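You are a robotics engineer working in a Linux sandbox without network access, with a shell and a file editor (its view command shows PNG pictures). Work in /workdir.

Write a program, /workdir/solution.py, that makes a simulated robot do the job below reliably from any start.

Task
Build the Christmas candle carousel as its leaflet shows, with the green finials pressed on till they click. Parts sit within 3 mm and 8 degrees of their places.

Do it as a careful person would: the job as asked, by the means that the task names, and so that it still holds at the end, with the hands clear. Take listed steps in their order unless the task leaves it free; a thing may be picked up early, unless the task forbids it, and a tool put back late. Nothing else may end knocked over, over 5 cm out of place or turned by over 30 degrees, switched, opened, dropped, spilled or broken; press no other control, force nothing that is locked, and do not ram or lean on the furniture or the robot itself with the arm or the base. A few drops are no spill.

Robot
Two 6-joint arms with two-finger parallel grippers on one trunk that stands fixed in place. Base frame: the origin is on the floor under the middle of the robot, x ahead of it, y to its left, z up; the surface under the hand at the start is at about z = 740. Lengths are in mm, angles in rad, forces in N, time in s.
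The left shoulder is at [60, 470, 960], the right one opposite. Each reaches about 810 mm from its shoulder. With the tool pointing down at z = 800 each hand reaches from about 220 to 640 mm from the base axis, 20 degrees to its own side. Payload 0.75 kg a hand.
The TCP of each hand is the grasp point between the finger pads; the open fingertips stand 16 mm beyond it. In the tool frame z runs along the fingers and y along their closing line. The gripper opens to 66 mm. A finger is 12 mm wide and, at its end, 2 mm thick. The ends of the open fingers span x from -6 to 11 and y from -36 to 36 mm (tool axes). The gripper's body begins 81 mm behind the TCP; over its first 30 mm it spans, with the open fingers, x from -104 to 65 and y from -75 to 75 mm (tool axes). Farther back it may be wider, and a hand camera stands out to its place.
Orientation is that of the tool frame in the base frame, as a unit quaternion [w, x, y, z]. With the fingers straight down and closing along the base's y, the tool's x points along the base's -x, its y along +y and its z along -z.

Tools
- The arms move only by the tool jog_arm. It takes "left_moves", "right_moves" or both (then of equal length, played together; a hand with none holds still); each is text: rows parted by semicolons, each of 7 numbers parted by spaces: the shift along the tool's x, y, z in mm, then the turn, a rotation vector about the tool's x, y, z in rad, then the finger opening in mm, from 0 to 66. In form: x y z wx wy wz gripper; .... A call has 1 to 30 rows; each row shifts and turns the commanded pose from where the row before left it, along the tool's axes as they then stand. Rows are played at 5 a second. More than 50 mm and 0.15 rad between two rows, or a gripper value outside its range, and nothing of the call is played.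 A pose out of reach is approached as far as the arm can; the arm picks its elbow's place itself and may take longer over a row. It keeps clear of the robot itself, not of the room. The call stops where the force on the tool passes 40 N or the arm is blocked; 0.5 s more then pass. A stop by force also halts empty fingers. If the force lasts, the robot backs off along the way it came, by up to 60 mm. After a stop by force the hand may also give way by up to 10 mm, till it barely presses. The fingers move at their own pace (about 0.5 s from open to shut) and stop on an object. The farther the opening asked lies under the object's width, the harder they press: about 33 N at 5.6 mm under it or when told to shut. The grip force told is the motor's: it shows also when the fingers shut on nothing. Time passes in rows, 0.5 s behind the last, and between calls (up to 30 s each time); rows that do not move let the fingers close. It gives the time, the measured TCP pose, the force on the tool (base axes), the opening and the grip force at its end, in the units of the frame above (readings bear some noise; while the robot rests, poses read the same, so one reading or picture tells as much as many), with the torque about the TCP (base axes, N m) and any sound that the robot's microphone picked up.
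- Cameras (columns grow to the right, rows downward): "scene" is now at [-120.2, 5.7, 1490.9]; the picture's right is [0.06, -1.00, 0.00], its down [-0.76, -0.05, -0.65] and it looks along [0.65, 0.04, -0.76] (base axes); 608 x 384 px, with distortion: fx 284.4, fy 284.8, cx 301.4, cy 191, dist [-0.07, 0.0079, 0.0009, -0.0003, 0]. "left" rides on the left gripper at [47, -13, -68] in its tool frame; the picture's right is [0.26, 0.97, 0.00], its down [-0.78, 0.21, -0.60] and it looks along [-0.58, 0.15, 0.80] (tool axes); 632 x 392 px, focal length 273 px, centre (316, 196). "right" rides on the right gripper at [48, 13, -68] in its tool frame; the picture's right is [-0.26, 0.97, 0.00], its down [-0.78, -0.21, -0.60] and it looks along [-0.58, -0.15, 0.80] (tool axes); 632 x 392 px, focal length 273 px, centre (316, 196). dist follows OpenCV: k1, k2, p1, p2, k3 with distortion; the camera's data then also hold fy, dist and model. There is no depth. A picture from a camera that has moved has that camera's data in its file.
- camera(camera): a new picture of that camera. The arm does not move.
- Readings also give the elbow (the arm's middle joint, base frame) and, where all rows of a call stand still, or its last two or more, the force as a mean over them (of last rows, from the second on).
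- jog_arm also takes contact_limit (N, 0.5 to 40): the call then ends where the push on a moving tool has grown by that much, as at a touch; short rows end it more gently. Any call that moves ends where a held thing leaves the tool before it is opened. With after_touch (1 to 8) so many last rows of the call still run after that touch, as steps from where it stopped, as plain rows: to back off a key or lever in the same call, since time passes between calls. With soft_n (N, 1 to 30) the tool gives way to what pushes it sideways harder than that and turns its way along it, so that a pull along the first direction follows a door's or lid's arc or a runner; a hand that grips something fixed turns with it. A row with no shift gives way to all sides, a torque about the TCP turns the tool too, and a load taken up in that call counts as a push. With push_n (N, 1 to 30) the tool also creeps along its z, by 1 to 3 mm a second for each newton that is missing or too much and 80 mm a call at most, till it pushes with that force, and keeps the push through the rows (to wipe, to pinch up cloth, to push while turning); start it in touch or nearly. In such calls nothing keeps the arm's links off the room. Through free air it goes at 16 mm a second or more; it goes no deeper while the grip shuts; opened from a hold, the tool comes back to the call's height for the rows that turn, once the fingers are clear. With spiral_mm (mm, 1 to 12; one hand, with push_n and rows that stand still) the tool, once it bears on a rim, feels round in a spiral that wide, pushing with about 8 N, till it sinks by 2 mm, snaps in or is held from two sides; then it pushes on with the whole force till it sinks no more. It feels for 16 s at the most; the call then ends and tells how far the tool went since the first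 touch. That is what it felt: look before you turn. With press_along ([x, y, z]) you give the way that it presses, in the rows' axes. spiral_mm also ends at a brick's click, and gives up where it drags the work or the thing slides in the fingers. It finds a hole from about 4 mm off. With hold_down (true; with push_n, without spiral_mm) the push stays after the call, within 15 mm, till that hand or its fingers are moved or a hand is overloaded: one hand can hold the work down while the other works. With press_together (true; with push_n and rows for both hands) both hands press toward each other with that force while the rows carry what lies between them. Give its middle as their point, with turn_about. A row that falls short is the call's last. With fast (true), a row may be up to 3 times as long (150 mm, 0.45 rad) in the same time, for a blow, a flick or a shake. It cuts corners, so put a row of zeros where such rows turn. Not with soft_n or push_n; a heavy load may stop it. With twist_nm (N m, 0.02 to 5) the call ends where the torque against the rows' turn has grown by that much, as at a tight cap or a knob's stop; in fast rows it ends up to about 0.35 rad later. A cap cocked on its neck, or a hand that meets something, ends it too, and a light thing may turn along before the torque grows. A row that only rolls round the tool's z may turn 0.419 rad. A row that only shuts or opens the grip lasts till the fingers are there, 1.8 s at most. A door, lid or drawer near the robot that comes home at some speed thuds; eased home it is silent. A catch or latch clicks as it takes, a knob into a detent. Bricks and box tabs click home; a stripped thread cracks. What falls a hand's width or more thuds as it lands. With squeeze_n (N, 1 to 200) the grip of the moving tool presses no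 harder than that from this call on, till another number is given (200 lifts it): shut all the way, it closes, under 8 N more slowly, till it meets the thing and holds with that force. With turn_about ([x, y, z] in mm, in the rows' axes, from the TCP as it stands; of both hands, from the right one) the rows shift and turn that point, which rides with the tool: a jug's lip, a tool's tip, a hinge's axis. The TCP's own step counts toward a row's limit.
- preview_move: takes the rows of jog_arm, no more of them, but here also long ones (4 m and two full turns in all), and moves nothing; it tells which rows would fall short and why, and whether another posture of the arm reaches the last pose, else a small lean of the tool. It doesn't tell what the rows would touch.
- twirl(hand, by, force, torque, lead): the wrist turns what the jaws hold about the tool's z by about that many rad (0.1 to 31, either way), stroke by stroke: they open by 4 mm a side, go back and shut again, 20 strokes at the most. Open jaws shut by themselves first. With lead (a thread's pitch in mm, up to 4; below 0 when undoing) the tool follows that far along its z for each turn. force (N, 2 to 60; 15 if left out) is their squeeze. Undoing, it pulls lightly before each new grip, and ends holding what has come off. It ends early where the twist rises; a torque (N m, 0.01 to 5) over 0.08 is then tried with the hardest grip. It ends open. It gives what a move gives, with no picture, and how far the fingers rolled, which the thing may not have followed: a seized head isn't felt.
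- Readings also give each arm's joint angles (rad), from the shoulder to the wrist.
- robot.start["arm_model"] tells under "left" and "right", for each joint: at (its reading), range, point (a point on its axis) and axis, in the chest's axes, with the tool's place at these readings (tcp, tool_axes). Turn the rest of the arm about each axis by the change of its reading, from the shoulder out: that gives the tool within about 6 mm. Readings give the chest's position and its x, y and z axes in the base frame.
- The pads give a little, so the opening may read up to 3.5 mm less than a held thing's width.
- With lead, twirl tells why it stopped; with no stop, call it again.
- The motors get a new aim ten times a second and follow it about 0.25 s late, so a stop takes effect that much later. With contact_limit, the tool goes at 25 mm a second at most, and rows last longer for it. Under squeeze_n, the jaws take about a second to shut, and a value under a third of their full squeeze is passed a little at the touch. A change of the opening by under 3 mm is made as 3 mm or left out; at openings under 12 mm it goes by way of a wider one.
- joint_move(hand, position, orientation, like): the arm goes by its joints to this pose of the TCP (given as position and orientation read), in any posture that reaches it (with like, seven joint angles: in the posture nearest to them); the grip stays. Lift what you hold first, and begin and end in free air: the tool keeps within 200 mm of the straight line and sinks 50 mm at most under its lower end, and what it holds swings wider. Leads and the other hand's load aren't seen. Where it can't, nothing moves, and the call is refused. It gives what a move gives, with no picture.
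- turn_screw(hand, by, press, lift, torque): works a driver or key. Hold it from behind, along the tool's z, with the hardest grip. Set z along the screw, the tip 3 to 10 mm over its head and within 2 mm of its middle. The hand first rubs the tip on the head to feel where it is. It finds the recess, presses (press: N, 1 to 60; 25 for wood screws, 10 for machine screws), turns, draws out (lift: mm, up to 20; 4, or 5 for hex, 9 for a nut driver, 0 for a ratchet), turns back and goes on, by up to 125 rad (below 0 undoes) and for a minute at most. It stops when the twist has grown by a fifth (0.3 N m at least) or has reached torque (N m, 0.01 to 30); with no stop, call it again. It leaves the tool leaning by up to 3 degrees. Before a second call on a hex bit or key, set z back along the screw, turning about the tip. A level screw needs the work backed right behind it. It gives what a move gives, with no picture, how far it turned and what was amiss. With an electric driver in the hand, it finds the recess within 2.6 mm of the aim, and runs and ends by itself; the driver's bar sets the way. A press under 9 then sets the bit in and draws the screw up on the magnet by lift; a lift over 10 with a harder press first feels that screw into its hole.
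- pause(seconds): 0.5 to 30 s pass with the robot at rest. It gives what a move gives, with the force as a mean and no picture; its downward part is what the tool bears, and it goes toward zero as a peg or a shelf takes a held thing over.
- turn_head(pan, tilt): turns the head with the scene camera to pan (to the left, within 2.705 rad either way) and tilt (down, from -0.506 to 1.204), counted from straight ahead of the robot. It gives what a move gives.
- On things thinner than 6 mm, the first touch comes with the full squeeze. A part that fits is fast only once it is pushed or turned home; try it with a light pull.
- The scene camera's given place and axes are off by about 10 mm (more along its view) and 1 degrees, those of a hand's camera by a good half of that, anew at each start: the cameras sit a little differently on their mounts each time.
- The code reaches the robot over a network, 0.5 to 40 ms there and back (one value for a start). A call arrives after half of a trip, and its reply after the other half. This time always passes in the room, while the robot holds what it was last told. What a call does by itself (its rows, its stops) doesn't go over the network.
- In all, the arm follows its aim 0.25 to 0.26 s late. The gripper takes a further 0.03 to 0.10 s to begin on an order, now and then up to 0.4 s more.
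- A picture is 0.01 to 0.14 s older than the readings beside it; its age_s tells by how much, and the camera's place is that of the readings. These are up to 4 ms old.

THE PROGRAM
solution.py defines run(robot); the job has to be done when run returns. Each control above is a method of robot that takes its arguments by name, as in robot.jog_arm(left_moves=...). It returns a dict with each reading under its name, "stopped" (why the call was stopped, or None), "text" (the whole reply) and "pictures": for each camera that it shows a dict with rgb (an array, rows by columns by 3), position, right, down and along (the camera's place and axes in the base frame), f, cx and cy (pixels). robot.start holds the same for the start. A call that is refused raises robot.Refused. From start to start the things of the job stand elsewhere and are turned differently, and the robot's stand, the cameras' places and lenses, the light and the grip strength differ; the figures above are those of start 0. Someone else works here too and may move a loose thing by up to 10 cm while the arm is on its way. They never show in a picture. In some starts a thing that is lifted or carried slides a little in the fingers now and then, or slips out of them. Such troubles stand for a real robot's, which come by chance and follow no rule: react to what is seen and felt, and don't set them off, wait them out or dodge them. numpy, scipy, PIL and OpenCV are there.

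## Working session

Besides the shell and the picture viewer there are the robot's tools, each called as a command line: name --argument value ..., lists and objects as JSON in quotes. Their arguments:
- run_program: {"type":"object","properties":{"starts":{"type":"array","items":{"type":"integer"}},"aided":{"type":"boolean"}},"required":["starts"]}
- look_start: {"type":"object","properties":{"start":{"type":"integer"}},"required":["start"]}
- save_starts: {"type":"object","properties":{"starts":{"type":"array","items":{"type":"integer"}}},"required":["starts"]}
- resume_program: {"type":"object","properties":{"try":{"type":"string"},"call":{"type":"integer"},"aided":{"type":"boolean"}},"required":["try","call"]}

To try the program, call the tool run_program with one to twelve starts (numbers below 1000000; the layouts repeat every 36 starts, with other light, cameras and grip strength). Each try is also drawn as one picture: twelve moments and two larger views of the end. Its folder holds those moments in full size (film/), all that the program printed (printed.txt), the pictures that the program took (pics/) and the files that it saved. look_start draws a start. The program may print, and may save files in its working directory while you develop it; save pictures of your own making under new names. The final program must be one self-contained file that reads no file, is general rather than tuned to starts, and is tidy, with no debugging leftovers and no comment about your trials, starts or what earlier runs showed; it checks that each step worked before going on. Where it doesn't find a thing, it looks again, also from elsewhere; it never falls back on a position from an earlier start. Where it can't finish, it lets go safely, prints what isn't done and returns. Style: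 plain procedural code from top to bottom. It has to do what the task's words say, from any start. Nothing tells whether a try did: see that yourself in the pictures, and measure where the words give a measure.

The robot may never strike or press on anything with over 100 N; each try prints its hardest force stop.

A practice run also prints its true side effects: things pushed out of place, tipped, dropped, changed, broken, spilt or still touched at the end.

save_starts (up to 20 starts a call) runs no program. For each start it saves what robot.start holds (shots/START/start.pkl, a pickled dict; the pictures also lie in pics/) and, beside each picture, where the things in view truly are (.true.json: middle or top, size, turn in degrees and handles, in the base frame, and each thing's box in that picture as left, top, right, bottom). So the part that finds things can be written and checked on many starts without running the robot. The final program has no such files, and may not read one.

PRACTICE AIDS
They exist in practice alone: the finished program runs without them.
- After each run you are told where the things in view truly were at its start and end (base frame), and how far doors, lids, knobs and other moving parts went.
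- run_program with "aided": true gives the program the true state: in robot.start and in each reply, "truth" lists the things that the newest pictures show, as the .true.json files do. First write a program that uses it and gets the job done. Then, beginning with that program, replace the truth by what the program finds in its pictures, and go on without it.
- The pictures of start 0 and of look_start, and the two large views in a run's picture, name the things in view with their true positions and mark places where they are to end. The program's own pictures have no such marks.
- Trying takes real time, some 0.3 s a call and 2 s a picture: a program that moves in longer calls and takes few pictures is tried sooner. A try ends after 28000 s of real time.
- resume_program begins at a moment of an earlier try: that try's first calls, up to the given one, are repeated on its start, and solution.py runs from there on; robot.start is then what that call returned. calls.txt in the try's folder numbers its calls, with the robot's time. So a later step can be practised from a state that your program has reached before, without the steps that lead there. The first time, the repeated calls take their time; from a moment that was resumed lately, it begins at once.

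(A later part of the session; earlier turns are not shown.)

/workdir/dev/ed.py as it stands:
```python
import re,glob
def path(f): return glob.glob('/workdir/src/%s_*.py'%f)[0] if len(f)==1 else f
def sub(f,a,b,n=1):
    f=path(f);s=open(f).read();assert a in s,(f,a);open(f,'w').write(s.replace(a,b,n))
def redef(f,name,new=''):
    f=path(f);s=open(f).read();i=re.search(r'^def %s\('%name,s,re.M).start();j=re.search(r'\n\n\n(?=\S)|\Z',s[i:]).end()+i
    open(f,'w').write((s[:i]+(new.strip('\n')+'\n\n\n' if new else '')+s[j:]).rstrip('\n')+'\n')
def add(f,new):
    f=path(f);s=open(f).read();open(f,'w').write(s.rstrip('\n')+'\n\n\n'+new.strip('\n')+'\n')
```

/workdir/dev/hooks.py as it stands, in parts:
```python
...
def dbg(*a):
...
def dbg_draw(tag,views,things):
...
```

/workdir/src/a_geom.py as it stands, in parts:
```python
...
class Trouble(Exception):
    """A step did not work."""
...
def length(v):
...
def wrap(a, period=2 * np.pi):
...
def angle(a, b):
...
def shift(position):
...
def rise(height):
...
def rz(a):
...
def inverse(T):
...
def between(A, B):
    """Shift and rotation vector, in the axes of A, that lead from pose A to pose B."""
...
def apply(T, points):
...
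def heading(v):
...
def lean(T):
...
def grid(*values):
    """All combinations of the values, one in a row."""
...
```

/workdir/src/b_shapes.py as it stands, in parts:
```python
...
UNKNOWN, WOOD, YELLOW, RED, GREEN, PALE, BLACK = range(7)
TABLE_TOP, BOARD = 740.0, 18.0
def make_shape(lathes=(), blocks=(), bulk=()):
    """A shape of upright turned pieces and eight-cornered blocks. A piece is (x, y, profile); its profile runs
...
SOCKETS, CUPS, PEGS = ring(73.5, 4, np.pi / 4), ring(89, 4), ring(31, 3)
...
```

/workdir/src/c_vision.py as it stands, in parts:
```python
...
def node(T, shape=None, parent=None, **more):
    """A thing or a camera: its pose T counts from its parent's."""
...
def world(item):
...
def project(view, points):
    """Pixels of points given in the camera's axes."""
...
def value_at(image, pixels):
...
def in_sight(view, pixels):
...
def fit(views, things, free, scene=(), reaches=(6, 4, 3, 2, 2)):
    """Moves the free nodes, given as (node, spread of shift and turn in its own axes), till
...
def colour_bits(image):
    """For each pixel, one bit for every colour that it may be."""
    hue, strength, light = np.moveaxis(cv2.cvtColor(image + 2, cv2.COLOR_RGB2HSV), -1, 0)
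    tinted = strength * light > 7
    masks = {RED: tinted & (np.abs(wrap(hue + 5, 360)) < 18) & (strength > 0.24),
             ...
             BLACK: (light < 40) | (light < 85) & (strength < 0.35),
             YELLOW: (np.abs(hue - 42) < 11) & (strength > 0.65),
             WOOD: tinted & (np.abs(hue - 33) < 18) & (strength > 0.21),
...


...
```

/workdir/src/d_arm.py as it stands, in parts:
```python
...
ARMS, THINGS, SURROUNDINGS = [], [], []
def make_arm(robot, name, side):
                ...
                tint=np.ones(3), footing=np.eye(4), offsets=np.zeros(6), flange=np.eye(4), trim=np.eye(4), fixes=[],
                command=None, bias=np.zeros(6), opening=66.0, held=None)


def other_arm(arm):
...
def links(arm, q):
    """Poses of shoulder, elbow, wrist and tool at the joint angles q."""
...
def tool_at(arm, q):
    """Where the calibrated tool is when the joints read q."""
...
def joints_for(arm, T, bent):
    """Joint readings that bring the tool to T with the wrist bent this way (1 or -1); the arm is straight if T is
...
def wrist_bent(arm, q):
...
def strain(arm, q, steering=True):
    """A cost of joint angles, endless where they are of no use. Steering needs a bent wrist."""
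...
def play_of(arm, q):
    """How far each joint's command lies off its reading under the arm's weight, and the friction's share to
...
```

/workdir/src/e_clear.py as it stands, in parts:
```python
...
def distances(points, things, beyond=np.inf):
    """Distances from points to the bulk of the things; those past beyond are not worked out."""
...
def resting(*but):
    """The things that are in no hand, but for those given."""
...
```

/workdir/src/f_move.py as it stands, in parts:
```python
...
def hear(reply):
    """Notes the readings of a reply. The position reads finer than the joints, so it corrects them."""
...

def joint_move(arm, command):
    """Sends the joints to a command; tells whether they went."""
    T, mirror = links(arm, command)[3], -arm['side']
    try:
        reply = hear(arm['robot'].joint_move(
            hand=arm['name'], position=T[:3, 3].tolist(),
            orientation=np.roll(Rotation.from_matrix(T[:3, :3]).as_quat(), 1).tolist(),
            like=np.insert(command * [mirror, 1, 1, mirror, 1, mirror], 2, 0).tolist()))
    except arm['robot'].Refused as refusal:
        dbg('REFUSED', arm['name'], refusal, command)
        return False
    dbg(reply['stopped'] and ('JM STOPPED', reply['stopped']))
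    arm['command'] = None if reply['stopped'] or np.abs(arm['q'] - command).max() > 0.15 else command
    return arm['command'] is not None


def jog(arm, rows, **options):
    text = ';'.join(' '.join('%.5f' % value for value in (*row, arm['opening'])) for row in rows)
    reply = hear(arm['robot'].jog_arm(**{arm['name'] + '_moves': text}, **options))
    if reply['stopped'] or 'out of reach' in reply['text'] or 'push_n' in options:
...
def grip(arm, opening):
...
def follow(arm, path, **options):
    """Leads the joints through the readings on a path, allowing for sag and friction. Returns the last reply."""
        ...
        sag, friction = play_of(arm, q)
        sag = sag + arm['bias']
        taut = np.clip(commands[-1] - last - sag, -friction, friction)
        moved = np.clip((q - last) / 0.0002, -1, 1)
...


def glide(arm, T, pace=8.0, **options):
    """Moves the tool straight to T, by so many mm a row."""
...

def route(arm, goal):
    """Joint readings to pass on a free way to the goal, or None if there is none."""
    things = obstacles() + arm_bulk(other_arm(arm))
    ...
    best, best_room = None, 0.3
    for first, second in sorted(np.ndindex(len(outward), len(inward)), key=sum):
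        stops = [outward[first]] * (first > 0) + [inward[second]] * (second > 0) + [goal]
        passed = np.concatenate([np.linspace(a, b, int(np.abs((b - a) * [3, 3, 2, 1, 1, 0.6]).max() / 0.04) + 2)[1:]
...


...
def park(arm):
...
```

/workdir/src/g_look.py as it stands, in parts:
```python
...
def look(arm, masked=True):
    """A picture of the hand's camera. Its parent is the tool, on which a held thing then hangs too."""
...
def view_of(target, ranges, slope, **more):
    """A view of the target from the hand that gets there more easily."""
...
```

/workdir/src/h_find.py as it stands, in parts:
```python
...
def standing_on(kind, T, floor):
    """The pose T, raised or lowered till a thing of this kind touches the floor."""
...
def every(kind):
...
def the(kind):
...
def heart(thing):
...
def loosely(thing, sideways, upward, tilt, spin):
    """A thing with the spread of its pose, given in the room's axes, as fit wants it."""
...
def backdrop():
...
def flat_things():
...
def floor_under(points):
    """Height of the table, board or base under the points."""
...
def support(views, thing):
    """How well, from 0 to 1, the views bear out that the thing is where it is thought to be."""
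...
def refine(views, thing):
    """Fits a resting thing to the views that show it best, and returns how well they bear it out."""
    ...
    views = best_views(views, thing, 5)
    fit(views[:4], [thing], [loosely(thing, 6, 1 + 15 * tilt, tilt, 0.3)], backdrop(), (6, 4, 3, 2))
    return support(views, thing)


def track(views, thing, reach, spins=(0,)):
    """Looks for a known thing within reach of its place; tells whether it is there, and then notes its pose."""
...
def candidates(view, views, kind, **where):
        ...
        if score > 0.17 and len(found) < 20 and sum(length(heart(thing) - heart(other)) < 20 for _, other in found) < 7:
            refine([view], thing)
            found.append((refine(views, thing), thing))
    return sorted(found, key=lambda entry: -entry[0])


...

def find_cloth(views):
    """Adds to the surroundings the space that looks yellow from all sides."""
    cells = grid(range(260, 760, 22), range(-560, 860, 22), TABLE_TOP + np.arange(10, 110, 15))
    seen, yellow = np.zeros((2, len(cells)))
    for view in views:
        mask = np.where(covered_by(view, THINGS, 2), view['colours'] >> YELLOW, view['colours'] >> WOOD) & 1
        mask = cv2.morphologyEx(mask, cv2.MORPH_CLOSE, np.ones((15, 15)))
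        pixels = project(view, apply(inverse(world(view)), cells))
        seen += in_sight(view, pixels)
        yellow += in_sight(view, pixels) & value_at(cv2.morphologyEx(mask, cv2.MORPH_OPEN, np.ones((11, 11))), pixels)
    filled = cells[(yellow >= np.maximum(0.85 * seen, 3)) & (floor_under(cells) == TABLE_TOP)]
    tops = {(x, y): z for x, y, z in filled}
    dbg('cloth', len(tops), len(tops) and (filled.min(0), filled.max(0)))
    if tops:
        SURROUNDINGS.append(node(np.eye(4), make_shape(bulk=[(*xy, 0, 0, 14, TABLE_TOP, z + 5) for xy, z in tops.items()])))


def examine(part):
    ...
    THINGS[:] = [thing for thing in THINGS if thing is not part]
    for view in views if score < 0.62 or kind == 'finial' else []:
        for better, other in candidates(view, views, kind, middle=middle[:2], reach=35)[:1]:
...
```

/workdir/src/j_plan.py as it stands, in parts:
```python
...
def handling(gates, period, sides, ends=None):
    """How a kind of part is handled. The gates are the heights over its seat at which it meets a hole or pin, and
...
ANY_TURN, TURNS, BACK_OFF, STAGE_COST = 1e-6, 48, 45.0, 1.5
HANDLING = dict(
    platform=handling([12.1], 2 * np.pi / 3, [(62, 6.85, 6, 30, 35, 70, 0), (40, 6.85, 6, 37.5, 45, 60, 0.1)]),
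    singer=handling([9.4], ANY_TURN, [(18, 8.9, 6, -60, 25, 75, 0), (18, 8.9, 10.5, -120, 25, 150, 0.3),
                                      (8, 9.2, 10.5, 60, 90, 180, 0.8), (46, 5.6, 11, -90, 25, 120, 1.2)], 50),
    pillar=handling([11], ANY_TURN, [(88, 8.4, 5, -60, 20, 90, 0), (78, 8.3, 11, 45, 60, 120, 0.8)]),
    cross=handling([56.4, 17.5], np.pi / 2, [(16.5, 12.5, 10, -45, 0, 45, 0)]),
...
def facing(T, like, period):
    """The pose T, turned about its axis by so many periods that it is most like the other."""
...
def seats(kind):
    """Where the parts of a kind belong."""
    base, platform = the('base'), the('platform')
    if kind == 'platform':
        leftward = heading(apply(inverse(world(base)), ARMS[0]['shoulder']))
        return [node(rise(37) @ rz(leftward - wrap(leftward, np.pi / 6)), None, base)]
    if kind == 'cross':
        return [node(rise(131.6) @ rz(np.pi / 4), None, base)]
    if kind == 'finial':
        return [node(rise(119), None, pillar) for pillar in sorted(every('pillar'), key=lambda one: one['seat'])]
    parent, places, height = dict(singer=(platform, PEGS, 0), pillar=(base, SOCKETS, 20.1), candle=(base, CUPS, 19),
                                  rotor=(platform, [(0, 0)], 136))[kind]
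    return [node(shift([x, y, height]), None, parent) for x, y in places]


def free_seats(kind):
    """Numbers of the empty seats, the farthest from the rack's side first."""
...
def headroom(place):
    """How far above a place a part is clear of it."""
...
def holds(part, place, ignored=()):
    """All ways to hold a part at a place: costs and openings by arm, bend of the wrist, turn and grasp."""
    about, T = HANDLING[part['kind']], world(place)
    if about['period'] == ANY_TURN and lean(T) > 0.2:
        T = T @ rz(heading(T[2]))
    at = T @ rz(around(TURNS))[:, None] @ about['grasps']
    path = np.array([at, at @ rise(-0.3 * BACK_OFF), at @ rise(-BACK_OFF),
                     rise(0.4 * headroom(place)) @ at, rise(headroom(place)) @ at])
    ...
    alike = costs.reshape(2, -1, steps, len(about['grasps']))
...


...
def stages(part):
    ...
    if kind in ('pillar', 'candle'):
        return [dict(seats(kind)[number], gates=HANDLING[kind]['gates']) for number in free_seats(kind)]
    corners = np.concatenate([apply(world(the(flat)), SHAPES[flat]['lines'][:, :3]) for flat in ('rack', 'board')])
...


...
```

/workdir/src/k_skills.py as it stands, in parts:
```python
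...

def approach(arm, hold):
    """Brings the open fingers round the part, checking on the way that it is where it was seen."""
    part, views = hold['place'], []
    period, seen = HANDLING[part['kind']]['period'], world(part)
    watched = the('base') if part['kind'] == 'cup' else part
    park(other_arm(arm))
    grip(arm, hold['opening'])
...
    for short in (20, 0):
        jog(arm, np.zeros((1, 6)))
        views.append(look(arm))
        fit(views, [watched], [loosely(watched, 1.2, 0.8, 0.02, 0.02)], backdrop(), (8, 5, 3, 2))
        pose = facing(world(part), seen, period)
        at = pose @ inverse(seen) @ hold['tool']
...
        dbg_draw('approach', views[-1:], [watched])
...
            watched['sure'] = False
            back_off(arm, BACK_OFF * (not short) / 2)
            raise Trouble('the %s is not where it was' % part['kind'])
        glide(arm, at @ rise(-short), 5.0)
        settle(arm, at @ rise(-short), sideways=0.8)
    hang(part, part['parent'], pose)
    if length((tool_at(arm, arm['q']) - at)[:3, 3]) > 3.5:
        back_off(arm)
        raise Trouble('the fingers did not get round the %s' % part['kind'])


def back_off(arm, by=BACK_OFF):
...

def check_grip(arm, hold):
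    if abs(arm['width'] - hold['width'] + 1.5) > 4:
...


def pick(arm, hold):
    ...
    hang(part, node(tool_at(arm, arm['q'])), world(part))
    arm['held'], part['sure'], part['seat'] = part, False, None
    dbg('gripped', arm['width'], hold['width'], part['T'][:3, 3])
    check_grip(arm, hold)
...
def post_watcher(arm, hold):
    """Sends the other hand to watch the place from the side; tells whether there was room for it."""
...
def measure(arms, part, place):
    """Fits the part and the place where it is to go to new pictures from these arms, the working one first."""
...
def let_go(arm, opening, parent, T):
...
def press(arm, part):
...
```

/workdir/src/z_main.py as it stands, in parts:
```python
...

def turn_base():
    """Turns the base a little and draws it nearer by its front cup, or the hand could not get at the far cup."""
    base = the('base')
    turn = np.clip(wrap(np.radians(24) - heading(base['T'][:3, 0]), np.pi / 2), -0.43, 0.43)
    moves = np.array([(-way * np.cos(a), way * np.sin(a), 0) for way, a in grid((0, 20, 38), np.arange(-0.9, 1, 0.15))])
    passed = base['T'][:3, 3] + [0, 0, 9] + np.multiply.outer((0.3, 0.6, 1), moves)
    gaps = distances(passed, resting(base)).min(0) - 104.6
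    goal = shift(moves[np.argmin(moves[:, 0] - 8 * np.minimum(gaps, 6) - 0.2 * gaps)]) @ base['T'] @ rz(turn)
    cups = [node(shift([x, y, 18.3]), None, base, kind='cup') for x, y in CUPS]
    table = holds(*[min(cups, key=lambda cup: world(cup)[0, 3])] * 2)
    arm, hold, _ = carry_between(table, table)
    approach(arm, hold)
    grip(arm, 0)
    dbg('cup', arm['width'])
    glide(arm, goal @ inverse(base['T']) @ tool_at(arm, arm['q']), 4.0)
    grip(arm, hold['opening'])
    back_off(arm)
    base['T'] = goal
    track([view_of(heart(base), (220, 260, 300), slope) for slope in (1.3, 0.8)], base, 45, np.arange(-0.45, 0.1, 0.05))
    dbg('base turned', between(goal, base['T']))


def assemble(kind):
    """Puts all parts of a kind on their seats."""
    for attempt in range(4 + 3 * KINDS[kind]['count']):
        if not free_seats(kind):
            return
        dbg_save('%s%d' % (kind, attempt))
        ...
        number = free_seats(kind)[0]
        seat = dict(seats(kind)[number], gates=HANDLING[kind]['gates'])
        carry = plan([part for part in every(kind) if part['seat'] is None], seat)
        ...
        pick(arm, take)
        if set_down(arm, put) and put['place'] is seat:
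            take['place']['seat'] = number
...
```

View /workdir/tmp/a.png

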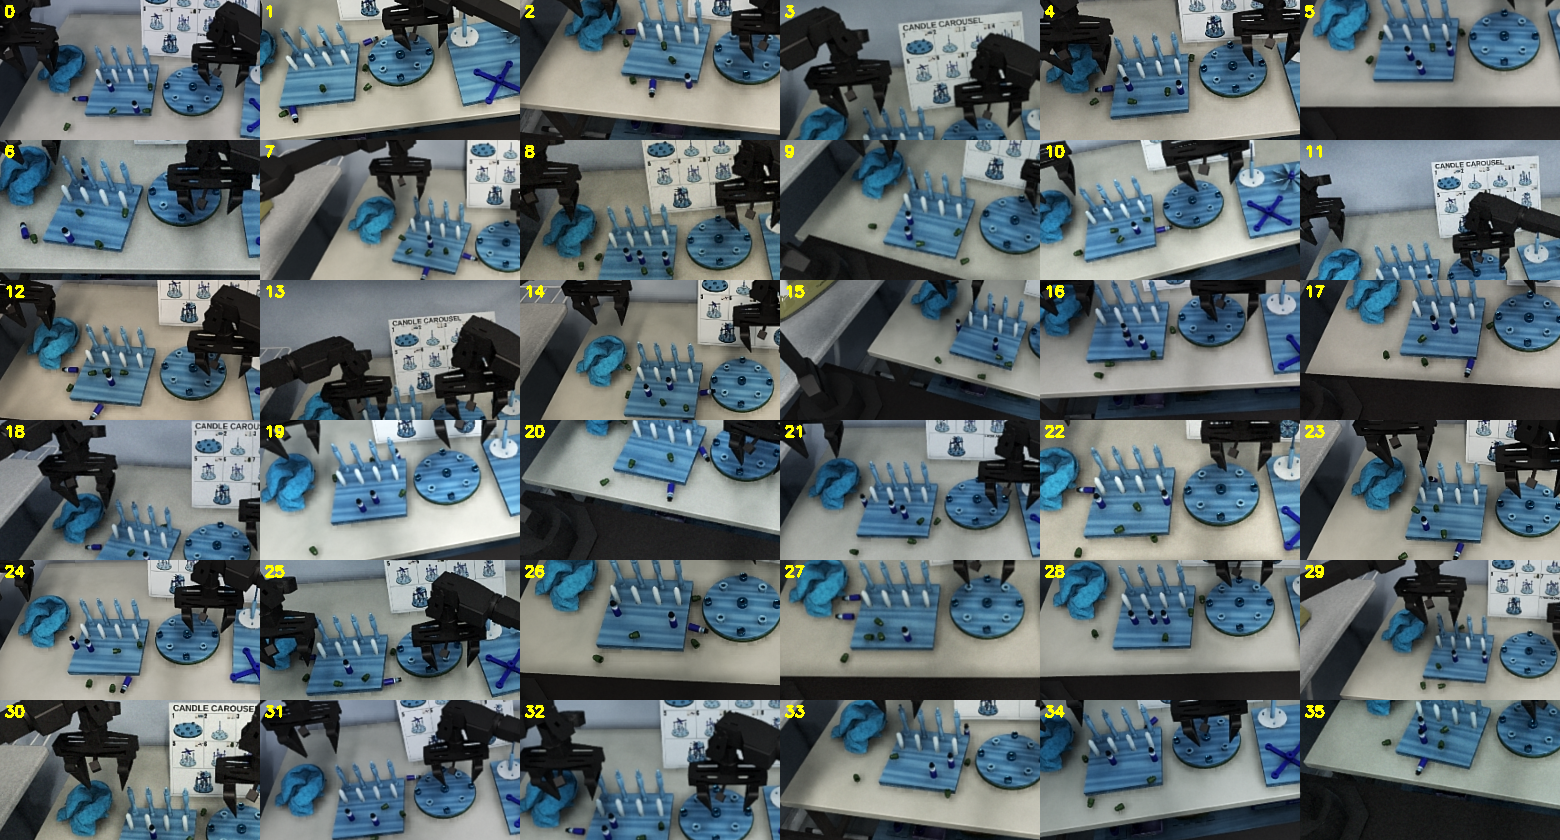

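```bash
cd /workdir && cat > tmp/e3.py <<'EOF'
import sys;sys.path.insert(0,'dev')
from ed import *
sub('f',"        sag = sag + arm['bias']\n","")
sub('d'," bias=np.zeros(6),","")
sub('c',"(strength > 0.65)","(strength > 0.62)")
redef('f','joint_move','''
def joint_move(arm, command):
    """Sends the joints to a command; tells whether the robot took it."""
    T, mirror = links(arm, command)[3], -arm['side']
    try:
        reply = hear(arm['robot'].joint_move(
            hand=arm['name'], position=T[:3, 3].tolist(),
            orientation=np.roll(Rotation.from_matrix(T[:3, :3]).as_quat(), 1).tolist(),
            like=np.insert(command * [mirror, 1, 1, mirror, 1, mirror], 2, 0).tolist()))
    except arm['robot'].Refused as refusal:
        dbg('REFUSED', arm['name'], refusal, command)
        return False
    arm['command'] = command
    if reply['stopped'] or np.abs(arm['q'] - command).max() > 0.15:
        dbg('JM STOPPED', reply['stopped'], arm['q'] - command)
        arm['command'] = None
        raise Trouble('the %s arm was stopped on its way' % arm['name'])
    return True
''')
redef('f','settle','''
def settle(arm, T, pace):
    """Glides to T and aims beyond it while the tool falls short; returns by how much it misses in the end."""
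    aim = T
    for _ in range(3):
        glide(arm, aim, pace)
        miss = (T - tool_at(arm, arm['q']))[:3, 3]
        dbg('  settle', miss)
        if arm['command'] is None or length(miss * [1, 1, 0.5]) < 1.1:
            break
        aim = shift(np.clip(0.4 * miss, -1, 1)) @ aim
    return length(miss)
''')
sub('f','''def route(arm, goal):
    """Joint readings to pass on a free way to the goal, or None if there is none."""''','''def route(arm, goal, least_detour=0):
    """Joint readings to pass on a free way to the goal, or None if there is none."""''')
sub('f',"""    for first, second in sorted(np.ndindex(len(outward), len(inward)), key=sum):
""","""    for first, second in sorted(grid(*[range(least_detour, len(outward))] * 2).astype(int), key=sum):
""")
redef('f','travel','''
def swing(arm, q):
    """Turns all joints evenly to q, in rows where the robot refuses it as a joint move; tells whether they went."""
    sag, friction = play_of(arm, q)
    if joint_move(arm, q + sag + np.sign(q - arm['q']) * friction):
        return True
    path = np.linspace(arm['q'], q, int(np.abs((q - arm['q']) * [3, 3, 2, 1, 1, 1]).max() / 0.08) + 3)[1:]
    if np.isfinite(strain(arm, path)).all():
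        follow(arm, path)
        if arm['command'] is None:
            raise Trouble('the %s arm was stopped on its way' % arm['name'])
    return np.abs(arm['q'] - q).max() < 0.05


def travel(arm, goal):
    """Moves the arm through free air to these joint readings."""
    for least_detour in (0, 1, 3, 5):
        stops = route(arm, goal, least_detour)
        if stops and all(swing(arm, q) for q in stops):
            arm['trim'] = np.eye(4)
            return
    raise Trouble('there is no free way for the %s arm' % arm['name'])
''')
redef('h','find_cloth','''
def find_cloth(views):
    """Adds to the surroundings the space that looks yellow from all sides."""
    cells = grid(range(260, 760, 16), range(-560, 860, 16), TABLE_TOP + np.arange(10, 110, 10))
    seen, yellow = np.zeros((2, len(cells)))
    for view in views:
        mask = cv2.morphologyEx((view['colours'] >> YELLOW) & 1, cv2.MORPH_CLOSE, np.ones((15, 15)))
        pixels = project(view, apply(inverse(world(view)), cells))
        seen += in_sight(view, pixels)
        yellow += in_sight(view, pixels) & value_at(cv2.morphologyEx(mask, cv2.MORPH_OPEN, np.ones((11, 11))), pixels)
    filled = cells[(yellow >= np.maximum(0.85 * seen, 3)) & (distances(cells, flat_things()) > cells[:, 2] - TABLE_TOP)]
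    columns = {(x, y): (x, y, 0, 0, 11, TABLE_TOP, z + 5) for x, y, z in filled}
    dbg('cloth', len(columns), len(columns) and (filled.min(0), filled.max(0)))
    if columns:
        SURROUNDINGS.append(node(np.eye(4), make_shape(bulk=list(columns.values()))))
''')
sub('h',"(distances(cells, flat_things()) > cells[:, 2] - TABLE_TOP)","(floor_under(cells) == TABLE_TOP)")
sub('h',"""    fit(views[:4], [thing], [loosely(thing, 6, 1 + 15 * tilt, tilt, 0.3)], backdrop(), (6, 4, 3, 2))
    return support(views, thing)""","""    fit(views[:4], [thing], [loosely(thing, 6, 1 + 15 * tilt, tilt, 0.3)], backdrop(), (6, 4, 3, 2))
    return support(views, thing)""")
sub('h',"""            refine([view], thing)
            found.append((refine(views, thing), thing))""","""            refine([view], thing)
            score = refine(views, thing)
            sunk = (standing_on(kind, thing['T'], floor_under(heart(thing))) - thing['T'])[2, 3]
            found.append((score - 0.25 * (sunk > 6 and lean(thing['T']) < 0.2), thing))""")
sub('h',"score < 0.62 or","score < 0.72 or")

sub('j',"platform=handling([12.1]","platform=handling([11]")
sub('j',"rise(37) @","rise(38.2) @")
sub('j','''    """Where the parts of a kind belong."""
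    base, platform = the('base'), the('platform')
''','''    """Where the parts of a kind belong."""
    base, platform, gates = the('base'), the('platform'), HANDLING[kind]['gates']
''')
sub('j',"np.pi / 6)), None, base)]","np.pi / 6)), None, base, gates=gates)]")
sub('j',"rz(np.pi / 4), None, base)]","rz(np.pi / 4), None, base, gates=gates)]")
sub('j',"""        return [node(rise(119), None, pillar) for pillar in sorted(every('pillar'), key=lambda one: one['seat'])]""",
"""        return [node(rise(119), None, pillar, gates=gates) for pillar in every('pillar')]""")
sub('j',"None, parent) for x, y in places]","None, parent, gates=gates) for x, y in places]")
sub('j','''    about, T = HANDLING[part['kind']], world(place)
''','''    about, T = HANDLING[part['kind']], world(place)
    for arm in ARMS:
        if arm['held'] is part:
            about = dict(about, grasps=inverse(part['T'])[None], widths=np.array([part['width']]), costs=np.zeros(1))
''')
sub('j',"    return dict(part=part, place=place, tools=at, openings=openings, alike=alike, least=alike.min(1))",
"""    return dict(part=part, place=place, tools=at, widths=about['widths'], openings=openings, alike=alike,
                least=alike.min(1))""")
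redef('j','carry_between','''
def best_hold(table, a, step, grasp):
    """The best of the holds for this arm and grasp that have the part turned by this step within its period."""
    b, turn = divmod(table['alike'][a, :, step, grasp].argmin() * table['least'].shape[1] + step, TURNS)
    dbg('hold', table['part']['kind'], ARMS[a]['name'], 'at', world(table['place'])[:3, 3].round(), 'lean %.0f' % np.degrees(lean(world(table['place']))), 'grasp', grasp, 'alpha %.0f' % np.degrees(angle(-table['tools'][turn, grasp][:3, 2], world(table['place'])[:3, 2])), 'bent', 1 - 2 * b, 'open', table['openings'][a, b, turn, grasp], 'cost', table['least'][a, step, grasp])
    return dict(place=table['place'], tool=table['tools'][turn, grasp], bent=1 - 2 * b,
                width=table['widths'][grasp], opening=table['openings'][a, b, turn, grasp])


def carry_between(start, end):
    """The best way to take a part from one place to another: the arm, and a hold for each end."""
    choice = np.unravel_index((start['least'] + end['least']).argmin(), start['least'].shape)
    return ARMS[choice[0]], best_hold(start, *choice), best_hold(end, *choice)
''')
sub('j',"""        return [dict(seats(kind)[number], gates=HANDLING[kind]['gates']) for number in free_seats(kind)]""","""        return [seats(kind)[number] for number in free_seats(kind)]""")

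redef('k','approach','''
def approach(arm, hold):
    """Brings the open fingers round the part, checking on the way that it is where it was seen."""
    part, views = hold['place'], []
    period, seen = HANDLING[part['kind']]['period'], world(part)
    watched = the('base') if part['kind'] == 'cup' else part
    park(other_arm(arm))
    grip(arm, hold['opening'])
    travel(arm, joints_for(arm, hold['tool'] @ rise(-BACK_OFF), hold['bent']))
    watched['sure'] = False
    for short in (20, 0):
        jog(arm, np.zeros((1, 6)))
        views.append(look(arm))
        fit(views, [watched], [loosely(watched, 1.2, 0.8, 0.02, 0.02)], backdrop(), (8, 5, 3, 2))
        pose = facing(world(part), seen, period)
        dbg('approach', part['kind'], support(views[-1:], watched), between(seen, pose))
        dbg_draw('approach', views[-1:], [watched])
        if support(views[-1:], watched) < 0.3 or length((pose - seen)[:3, 3]) > 4:
            back_off(arm, 25 - short)
            raise Trouble('the %s is not where it was' % part['kind'])
        miss = settle(arm, pose @ inverse(seen) @ hold['tool'] @ rise(-short), 4.0)
    if miss > 3.5:
        back_off(arm)
        raise Trouble('the fingers did not get round the %s' % part['kind'])
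''')
redef('k','check_grip','''
def check_grip(arm):
    part = arm['held']
    if arm['width'] < 4 or arm['width'] > part['width'] + 5:
        raise Trouble('the %s is not in the fingers' % part['kind'])
''')
sub('k',"check_grip(arm, hold)","check_grip(arm)",9)
sub('k',"    arm['held'], part['sure'], part['seat'] = part, False, None\n","    arm['held'] = part\n    part.update(seat=None, width=hold['width'])\n")
redef('k','set_down','''
def feed(arms, part, place):
    """Lowers the held part onto its place, lining it up before each gate."""
    arm = arms[0]
    for _ in range(10 + 4 * len(place['gates'])):
        check_grip(arm)
        measure(arms, part, place)
        goal = facing(world(place), world(part), HANDLING[part['kind']]['period'])
        seated = goal @ inverse(part['T'])
        off = (world(part) - goal)[:3, 3]
        gate = max([gate for gate in place['gates'] if off[2] > gate - 2.5], default=0)
        if not gate and (place['gates'] or off[2] < 11):
            glide(arm, rise(-1) @ seated, 2.5)
            dbg('down', (tool_at(arm, arm['q']) - seated)[:3, 3], arm['force'])
            return goal
        if off[2] < gate + 1:
            glide(arm, rise(4) @ tool_at(arm, arm['q']), 3.0)
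            glide(arm, rise(gate + 8) @ seated, 3.0)
        elif off[2] > gate + 11 or length(off[:2]) > 2.5:
            glide(arm, rise(gate + 5.5) @ seated, 3.0)
        else:
            heights = np.linspace(off[2] - 0.5, max(gate - 7, 1), 8)
            follow(arm, joints_for(arm, rise(heights) @ seated, wrist_bent(arm, arm['q'])))
    raise Trouble('the %s does not go in' % part['kind'])


def set_down(arm, hold):
    """Carries the held part to its place and feeds it in; tells whether it was seen to rest there after."""
    part, place = arm['held'], hold['place']
    travel(arm, joints_for(arm, rise(headroom(place)) @ hold['tool'], hold['bent']))
    arms = [arm] + [other_arm(arm)] * post_watcher(arm, hold)
    goal = feed(arms, part, place)
    if part['kind'] == 'finial' and place['gates']:
        press(arm, part)
    let_go(arm, hold['opening'], place['parent'], goal)
    views = measure(arms, part, place)
    off = between(facing(world(place), world(part), HANDLING[part['kind']]['period']), world(part))
    part['sure'] = support(views, part) > 0.3 and length(off[:3]) < 2.7 and length(off[3:5]) < 0.12
    dbg('RESULT', part['kind'], part['sure'], support(views, part), off)
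    return part['sure']
''')
sub('z',"dict(seats(kind)[number], gates=HANDLING[kind]['gates'])","seats(kind)[number]")
redef('z','turn_base','''
def turn_base():
    """Turns the base a little and draws it nearer by its front cup, or the hand could not get at the far cup."""
    base = the('base')
    turn = np.clip(wrap(np.radians(24) - heading(base['T'][:3, 0]), np.pi / 2), -0.42, 0.42)
    moves = np.array([(-way * np.cos(a), way * np.sin(a), 0) for way, a in grid((0, 20, 36), np.arange(-0.9, 1, 0.15))])
    passed = base['T'][:3, 3] + [0, 0, 9] + np.multiply.outer((0.3, 0.6, 1), moves)
    gaps = distances(passed, resting(base)).min(0) - 104.6
    goal = shift(moves[np.argmin(moves[:, 0] - 8 * np.minimum(gaps, 6) - 0.2 * gaps)]) @ base['T'] @ rz(turn)
    cups = [node(shift([x, y, 18.3]), None, base, kind='cup') for x, y in CUPS]
    for _ in range(4):
        table = holds(*[min(cups, key=lambda cup: world(cup)[0, 3])] * 2)
        arm, hold, _ = carry_between(table, table)
        approach(arm, hold)
        grip(arm, 0)
        glide(arm, goal @ inverse(base['T']) @ tool_at(arm, arm['q']), 4.0)
        grip(arm, hold['opening'])
        back_off(arm)
        base['T'] = goal
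        views = [view_of(heart(base), (220, 260, 300), slope) for slope in (1.3, 0.8)]
        if not track(views, base, 45, np.arange(-0.45, 0.15, 0.05)):
            raise Trouble('the base is not where it was drawn to')
        off = between(goal, base['T'])
        dbg('base turned', off)
        if length(off[:2]) < 8 and abs(off[5]) < 0.06:
            return
''')
EOF
python3 tmp/e3.py && python3 build.py dev
```

```text
1734 lines
```

run_program --starts '[0,5,16,28]'

```text
start 0: the program ran to its end; ended at 1 s after 1 calls; force stops 0; side effects: none; picture: runs/019_start0/film.png
truly, at the start (base frame, mm): turned pillar middle [554.0, 435.0, 811.0], turned -87.0 degrees; carousel candle middle [500.0, 432.0, 782.0], turned -87.0 degrees; turned pillar middle [557.0, 381.0, 811.0], turned -87.0 degrees; carousel candle middle [503.0, 378.0, 782.0], turned -87.0 degrees; turned pillar middle [560.0, 327.0, 811.0], turned -87.0 degrees; carousel candle middle [506.0, 324.0, 782.0], turned -87.0 degrees; turned pillar middle [564.0, 273.0, 811.0], turned -87.0 degrees; carousel candle middle [510.0, 270.0, 782.0], turned -87.0 degrees; carol singer middle [464.0, 386.0, 783.0], turned -158.0 degrees; carol singer middle [428.0, 491.0, 749.0], turned 1.0 degrees; carol singer middle [382.0, 279.0, 783.0], turned -100.0 degrees; carousel platform middle [552.0, -131.0, 831.0], turned -95.0 degrees; red top cross middle [380.0, -135.0, 769.0], turned -95.0 degrees; wooden rotor middle [471.0, -308.0, 777.0], turned -90.0 degrees; green finial middle [316.0, 496.0, 748.0], turned 109.0 degrees; green finial middle [380.0, 248.0, 766.0], turned 85.0 degrees
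truly, at the end (base frame, mm): turned pillar middle [554.0, 435.0, 811.0], turned -87.0 degrees; carousel candle middle [500.0, 432.0, 782.0], turned -87.0 degrees; turned pillar middle [557.0, 381.0, 811.0], turned -87.0 degrees; carousel candle middle [503.0, 378.0, 782.0], turned -87.0 degrees; turned pillar middle [560.0, 327.0, 811.0], turned -87.0 degrees; carousel candle middle [506.0, 324.0, 782.0], turned -87.0 degrees; turned pillar middle [564.0, 273.0, 811.0], turned -87.0 degrees; carousel candle middle [510.0, 270.0, 782.0], turned -87.0 degrees; carol singer middle [464.0, 386.0, 783.0], turned -158.0 degrees; carol singer middle [428.0, 491.0, 749.0], turned 1.0 degrees; carol singer middle [382.0, 279.0, 783.0], turned -100.0 degrees; carousel platform middle [552.0, -131.0, 831.0], turned -95.0 degrees; red top cross middle [380.0, -135.0, 769.0], turned -95.0 degrees; wooden rotor middle [471.0, -308.0, 777.0], turned -90.0 degrees; green finial middle [316.0, 496.0, 748.0], turned 109.0 degrees; green finial middle [380.0, 248.0, 766.0], turned 85.0 degrees
 run
    survey(robot)
    ~~~~~~^^^^^^^
  File "solution.py", line 1301, in survey
    head = find_layout(robot)
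  File "solution.py", line 1205, in find_layout
    park(arm)
    ~~~~^^^^^
  File "solution.py", line 813, in park
    travel(arm, PARKED)
    ~~~~~~^^^^^^^^^^^^^
  File "solution.py", line 804, in travel
    stops = route(arm, goal, least_detour)
  File "solution.py", line 774, in route
    stops = [outward[first]] * (first > 0) + [inward[second]] * (second > 0) + [goal]
            ~~~~~~~~~~~~~~~~~^~~~~~~~~~~~~
TypeError: can't multiply sequence by non-int of type 'numpy.bool'

[c1 v-1] END calls 1 robot s 1.00 real 1.29 cpu 0.36

start 5: the program ran to its end; ended at 1 s after 1 calls; force stops 0; side effects: none; picture: runs/019_start5/film.png
truly, at the start (base frame, mm): turned pillar middle [486.0, 336.0, 811.0], turned -90.0 degrees; carousel candle middle [432.0, 336.0, 782.0], turned -90.0 degrees; turned pillar middle [486.0, 282.0, 811.0], turned -90.0 degrees; carousel candle middle [432.0, 282.0, 782.0], turned -90.0 degrees; turned pillar middle [486.0, 228.0, 811.0], turned -90.0 degrees; carousel candle middle [432.0, 228.0, 782.0], turned -90.0 degrees; turned pillar middle [486.0, 174.0, 811.0], turned -90.0 degrees; carousel candle middle [432.0, 174.0, 782.0], turned -90.0 degrees; carol singer middle [318.0, 230.0, 783.0], turned 84.0 degrees; carol singer middle [364.0, 267.0, 783.0], turned 60.0 degrees; carol singer middle [379.0, 158.0, 783.0], turned 18.0 degrees; carousel platform middle [497.0, -192.0, 831.0], turned -83.0 degrees; red top cross middle [302.0, -257.0, 769.0], turned -26.0 degrees; wooden rotor middle [523.0, -377.0, 776.0], turned 22.0 degrees; green finial middle [369.0, 388.0, 748.0], turned 88.0 degrees; green finial middle [453.0, 374.0, 748.0], turned 83.0 degrees
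truly, at the end (base frame, mm): turned pillar middle [486.0, 336.0, 811.0], turned -90.0 degrees; carousel candle middle [432.0, 336.0, 782.0], turned -90.0 degrees; turned pillar middle [486.0, 282.0, 811.0], turned -90.0 degrees; carousel candle middle [432.0, 282.0, 782.0], turned -90.0 degrees; turned pillar middle [486.0, 228.0, 811.0], turned -90.0 degrees; carousel candle middle [432.0, 228.0, 782.0], turned -90.0 degrees; turned pillar middle [486.0, 174.0, 811.0], turned -90.0 degrees; carousel candle middle [432.0, 174.0, 782.0], turned -90.0 degrees; carol singer middle [318.0, 230.0, 783.0], turned 84.0 degrees; carol singer middle [364.0, 267.0, 783.0], turned 60.0 degrees; carol singer middle [379.0, 158.0, 783.0], turned 18.0 degrees; carousel platform middle [497.0, -192.0, 831.0], turned -83.0 degrees; red top cross middle [302.0, -257.0, 769.0], turned -26.0 degrees; wooden rotor middle [523.0, -377.0, 776.0], turned 22.0 degrees; green finial middle [369.0, 388.0, 748.0], turned 88.0 degrees; green finial middle [453.0, 374.0, 748.0], turned 83.0 degrees
 run
    survey(robot)
    ~~~~~~^^^^^^^
  File "solution.py", line 1301, in survey
    head = find_layout(robot)
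  File "solution.py", line 1205, in find_layout
    park(arm)
    ~~~~^^^^^
  File "solution.py", line 813, in park
    travel(arm, PARKED)
    ~~~~~~^^^^^^^^^^^^^
  File "solution.py", line 804, in travel
    stops = route(arm, goal, least_detour)
  File "solution.py", line 774, in route
    stops = [outward[first]] * (first > 0) + [inward[second]] * (second > 0) + [goal]
            ~~~~~~~~~~~~~~~~~^~~~~~~~~~~~~
TypeError: can't multiply sequence by non-int of type 'numpy.bool'

[c1 v-1] END calls 1 robot s 1.00 real 1.04 cpu 0.39

start 16: the program ran to its end; ended at 1 s after 1 calls; force stops 0; side effects: none; picture: runs/019_start16/film.png
truly, at the start (base frame, mm): turned pillar middle [586.0, 386.0, 811.0], turned -90.0 degrees; carousel candle middle [532.0, 386.0, 782.0], turned -90.0 degrees; turned pillar middle [586.0, 332.0, 811.0], turned -90.0 degrees; carousel candle middle [532.0, 332.0, 782.0], turned -90.0 degrees; turned pillar middle [586.0, 278.0, 811.0], turned -90.0 degrees; carousel candle middle [532.0, 278.0, 782.0], turned -90.0 degrees; turned pillar middle [586.0, 224.0, 811.0], turned -90.0 degrees; carousel candle middle [532.0, 224.0, 782.0], turned -90.0 degrees; carol singer middle [431.0, 249.0, 783.0], turned 3.0 degrees; carol singer middle [478.0, 305.0, 783.0], turned -90.0 degrees; carol singer middle [444.0, 293.0, 783.0], turned -173.0 degrees; carousel platform middle [575.0, -159.0, 831.0], turned -87.0 degrees; red top cross middle [371.0, -199.0, 769.0], turned -110.0 degrees; wooden rotor middle [574.0, -313.0, 776.0], turned 180.0 degrees; green finial middle [351.0, 371.0, 748.0], turned 127.0 degrees; green finial middle [401.0, 220.0, 766.0], turned 74.0 degrees
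truly, at the end (base frame, mm): turned pillar middle [586.0, 386.0, 811.0], turned -90.0 degrees; carousel candle middle [532.0, 386.0, 782.0], turned -90.0 degrees; turned pillar middle [586.0, 332.0, 811.0], turned -90.0 degrees; carousel candle middle [532.0, 332.0, 782.0], turned -90.0 degrees; turned pillar middle [586.0, 278.0, 811.0], turned -90.0 degrees; carousel candle middle [532.0, 278.0, 782.0], turned -90.0 degrees; turned pillar middle [586.0, 224.0, 811.0], turned -90.0 degrees; carousel candle middle [532.0, 224.0, 782.0], turned -90.0 degrees; carol singer middle [431.0, 249.0, 783.0], turned 3.0 degrees; carol singer middle [478.0, 305.0, 783.0], turned -90.0 degrees; carol singer middle [444.0, 293.0, 783.0], turned -173.0 degrees; carousel platform middle [575.0, -159.0, 831.0], turned -87.0 degrees; red top cross middle [371.0, -199.0, 769.0], turned -110.0 degrees; wooden rotor middle [574.0, -313.0, 776.0], turned 180.0 degrees; green finial middle [351.0, 371.0, 748.0], turned 127.0 degrees; green finial middle [401.0, 220.0, 766.0], turned 74.0 degrees
 run
    survey(robot)
    ~~~~~~^^^^^^^
  File "solution.py", line 1301, in survey
    head = find_layout(robot)
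  File "solution.py", line 1205, in find_layout
    park(arm)
    ~~~~^^^^^
  File "solution.py", line 813, in park
    travel(arm, PARKED)
    ~~~~~~^^^^^^^^^^^^^
  File "solution.py", line 804, in travel
    stops = route(arm, goal, least_detour)
  File "solution.py", line 774, in route
    stops = [outward[first]] * (first > 0) + [inward[second]] * (second > 0) + [goal]
            ~~~~~~~~~~~~~~~~~^~~~~~~~~~~~~
TypeError: can't multiply sequence by non-int of type 'numpy.bool'

[c1 v-1] END calls 1 robot s 1.00 real 1.02 cpu 0.37

start 28: the program ran to its end; ended at 1 s after 1 calls; force stops 0; side effects: none; picture: runs/019_start28/film.png
truly, at the start (base frame, mm): turned pillar middle [486.0, 336.0, 811.0], turned -90.0 degrees; carousel candle middle [432.0, 336.0, 782.0], turned -90.0 degrees; turned pillar middle [486.0, 282.0, 811.0], turned -90.0 degrees; carousel candle middle [432.0, 282.0, 782.0], turned -90.0 degrees; turned pillar middle [486.0, 228.0, 811.0], turned -90.0 degrees; carousel candle middle [432.0, 228.0, 782.0], turned -90.0 degrees; turned pillar middle [486.0, 174.0, 811.0], turned -90.0 degrees; carousel candle middle [432.0, 174.0, 782.0], turned -90.0 degrees; carol singer middle [378.0, 309.0, 783.0], turned -90.0 degrees; carol singer middle [378.0, 255.0, 783.0], turned -90.0 degrees; carol singer middle [377.0, 219.0, 783.0], turned 93.0 degrees; carousel platform middle [494.0, -199.0, 831.0], turned -85.0 degrees; red top cross middle [287.0, -237.0, 769.0], turned -47.0 degrees; wooden rotor middle [509.0, -371.0, 777.0], turned -137.0 degrees; green finial middle [353.0, 429.0, 748.0], turned 90.0 degrees; green finial middle [400.0, 150.0, 766.0], turned -177.0 degrees
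truly, at the end (base frame, mm): turned pillar middle [486.0, 336.0, 811.0], turned -90.0 degrees; carousel candle middle [432.0, 336.0, 782.0], turned -90.0 degrees; turned pillar middle [486.0, 282.0, 811.0], turned -90.0 degrees; carousel candle middle [432.0, 282.0, 782.0], turned -90.0 degrees; turned pillar middle [486.0, 228.0, 811.0], turned -90.0 degrees; carousel candle middle [432.0, 228.0, 782.0], turned -90.0 degrees; turned pillar middle [486.0, 174.0, 811.0], turned -90.0 degrees; carousel candle middle [432.0, 174.0, 782.0], turned -90.0 degrees; carol singer middle [378.0, 309.0, 783.0], turned -90.0 degrees; carol singer middle [378.0, 255.0, 783.0], turned -90.0 degrees; carol singer middle [377.0, 219.0, 783.0], turned 93.0 degrees; carousel platform middle [494.0, -199.0, 831.0], turned -85.0 degrees; red top cross middle [287.0, -237.0, 769.0], turned -47.0 degrees; wooden rotor middle [509.0, -371.0, 777.0], turned -137.0 degrees; green finial middle [353.0, 429.0, 748.0], turned 90.0 degrees; green finial middle [400.0, 150.0, 766.0], turned -177.0 degrees
 run
    survey(robot)
    ~~~~~~^^^^^^^
  File "solution.py", line 1301, in survey
    head = find_layout(robot)
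  File "solution.py", line 1205, in find_layout
    park(arm)
    ~~~~^^^^^
  File "solution.py", line 813, in park
    travel(arm, PARKED)
    ~~~~~~^^^^^^^^^^^^^
  File "solution.py", line 804, in travel
    stops = route(arm, goal, least_detour)
  File "solution.py", line 774, in route
    stops = [outward[first]] * (first > 0) + [inward[second]] * (second > 0) + [goal]
            ~~~~~~~~~~~~~~~~~^~~~~~~~~~~~~
TypeError: can't multiply sequence by non-int of type 'numpy.bool'

[c1 v-1] END calls 1 robot s 1.00 real 1.60 cpu 0.35
```

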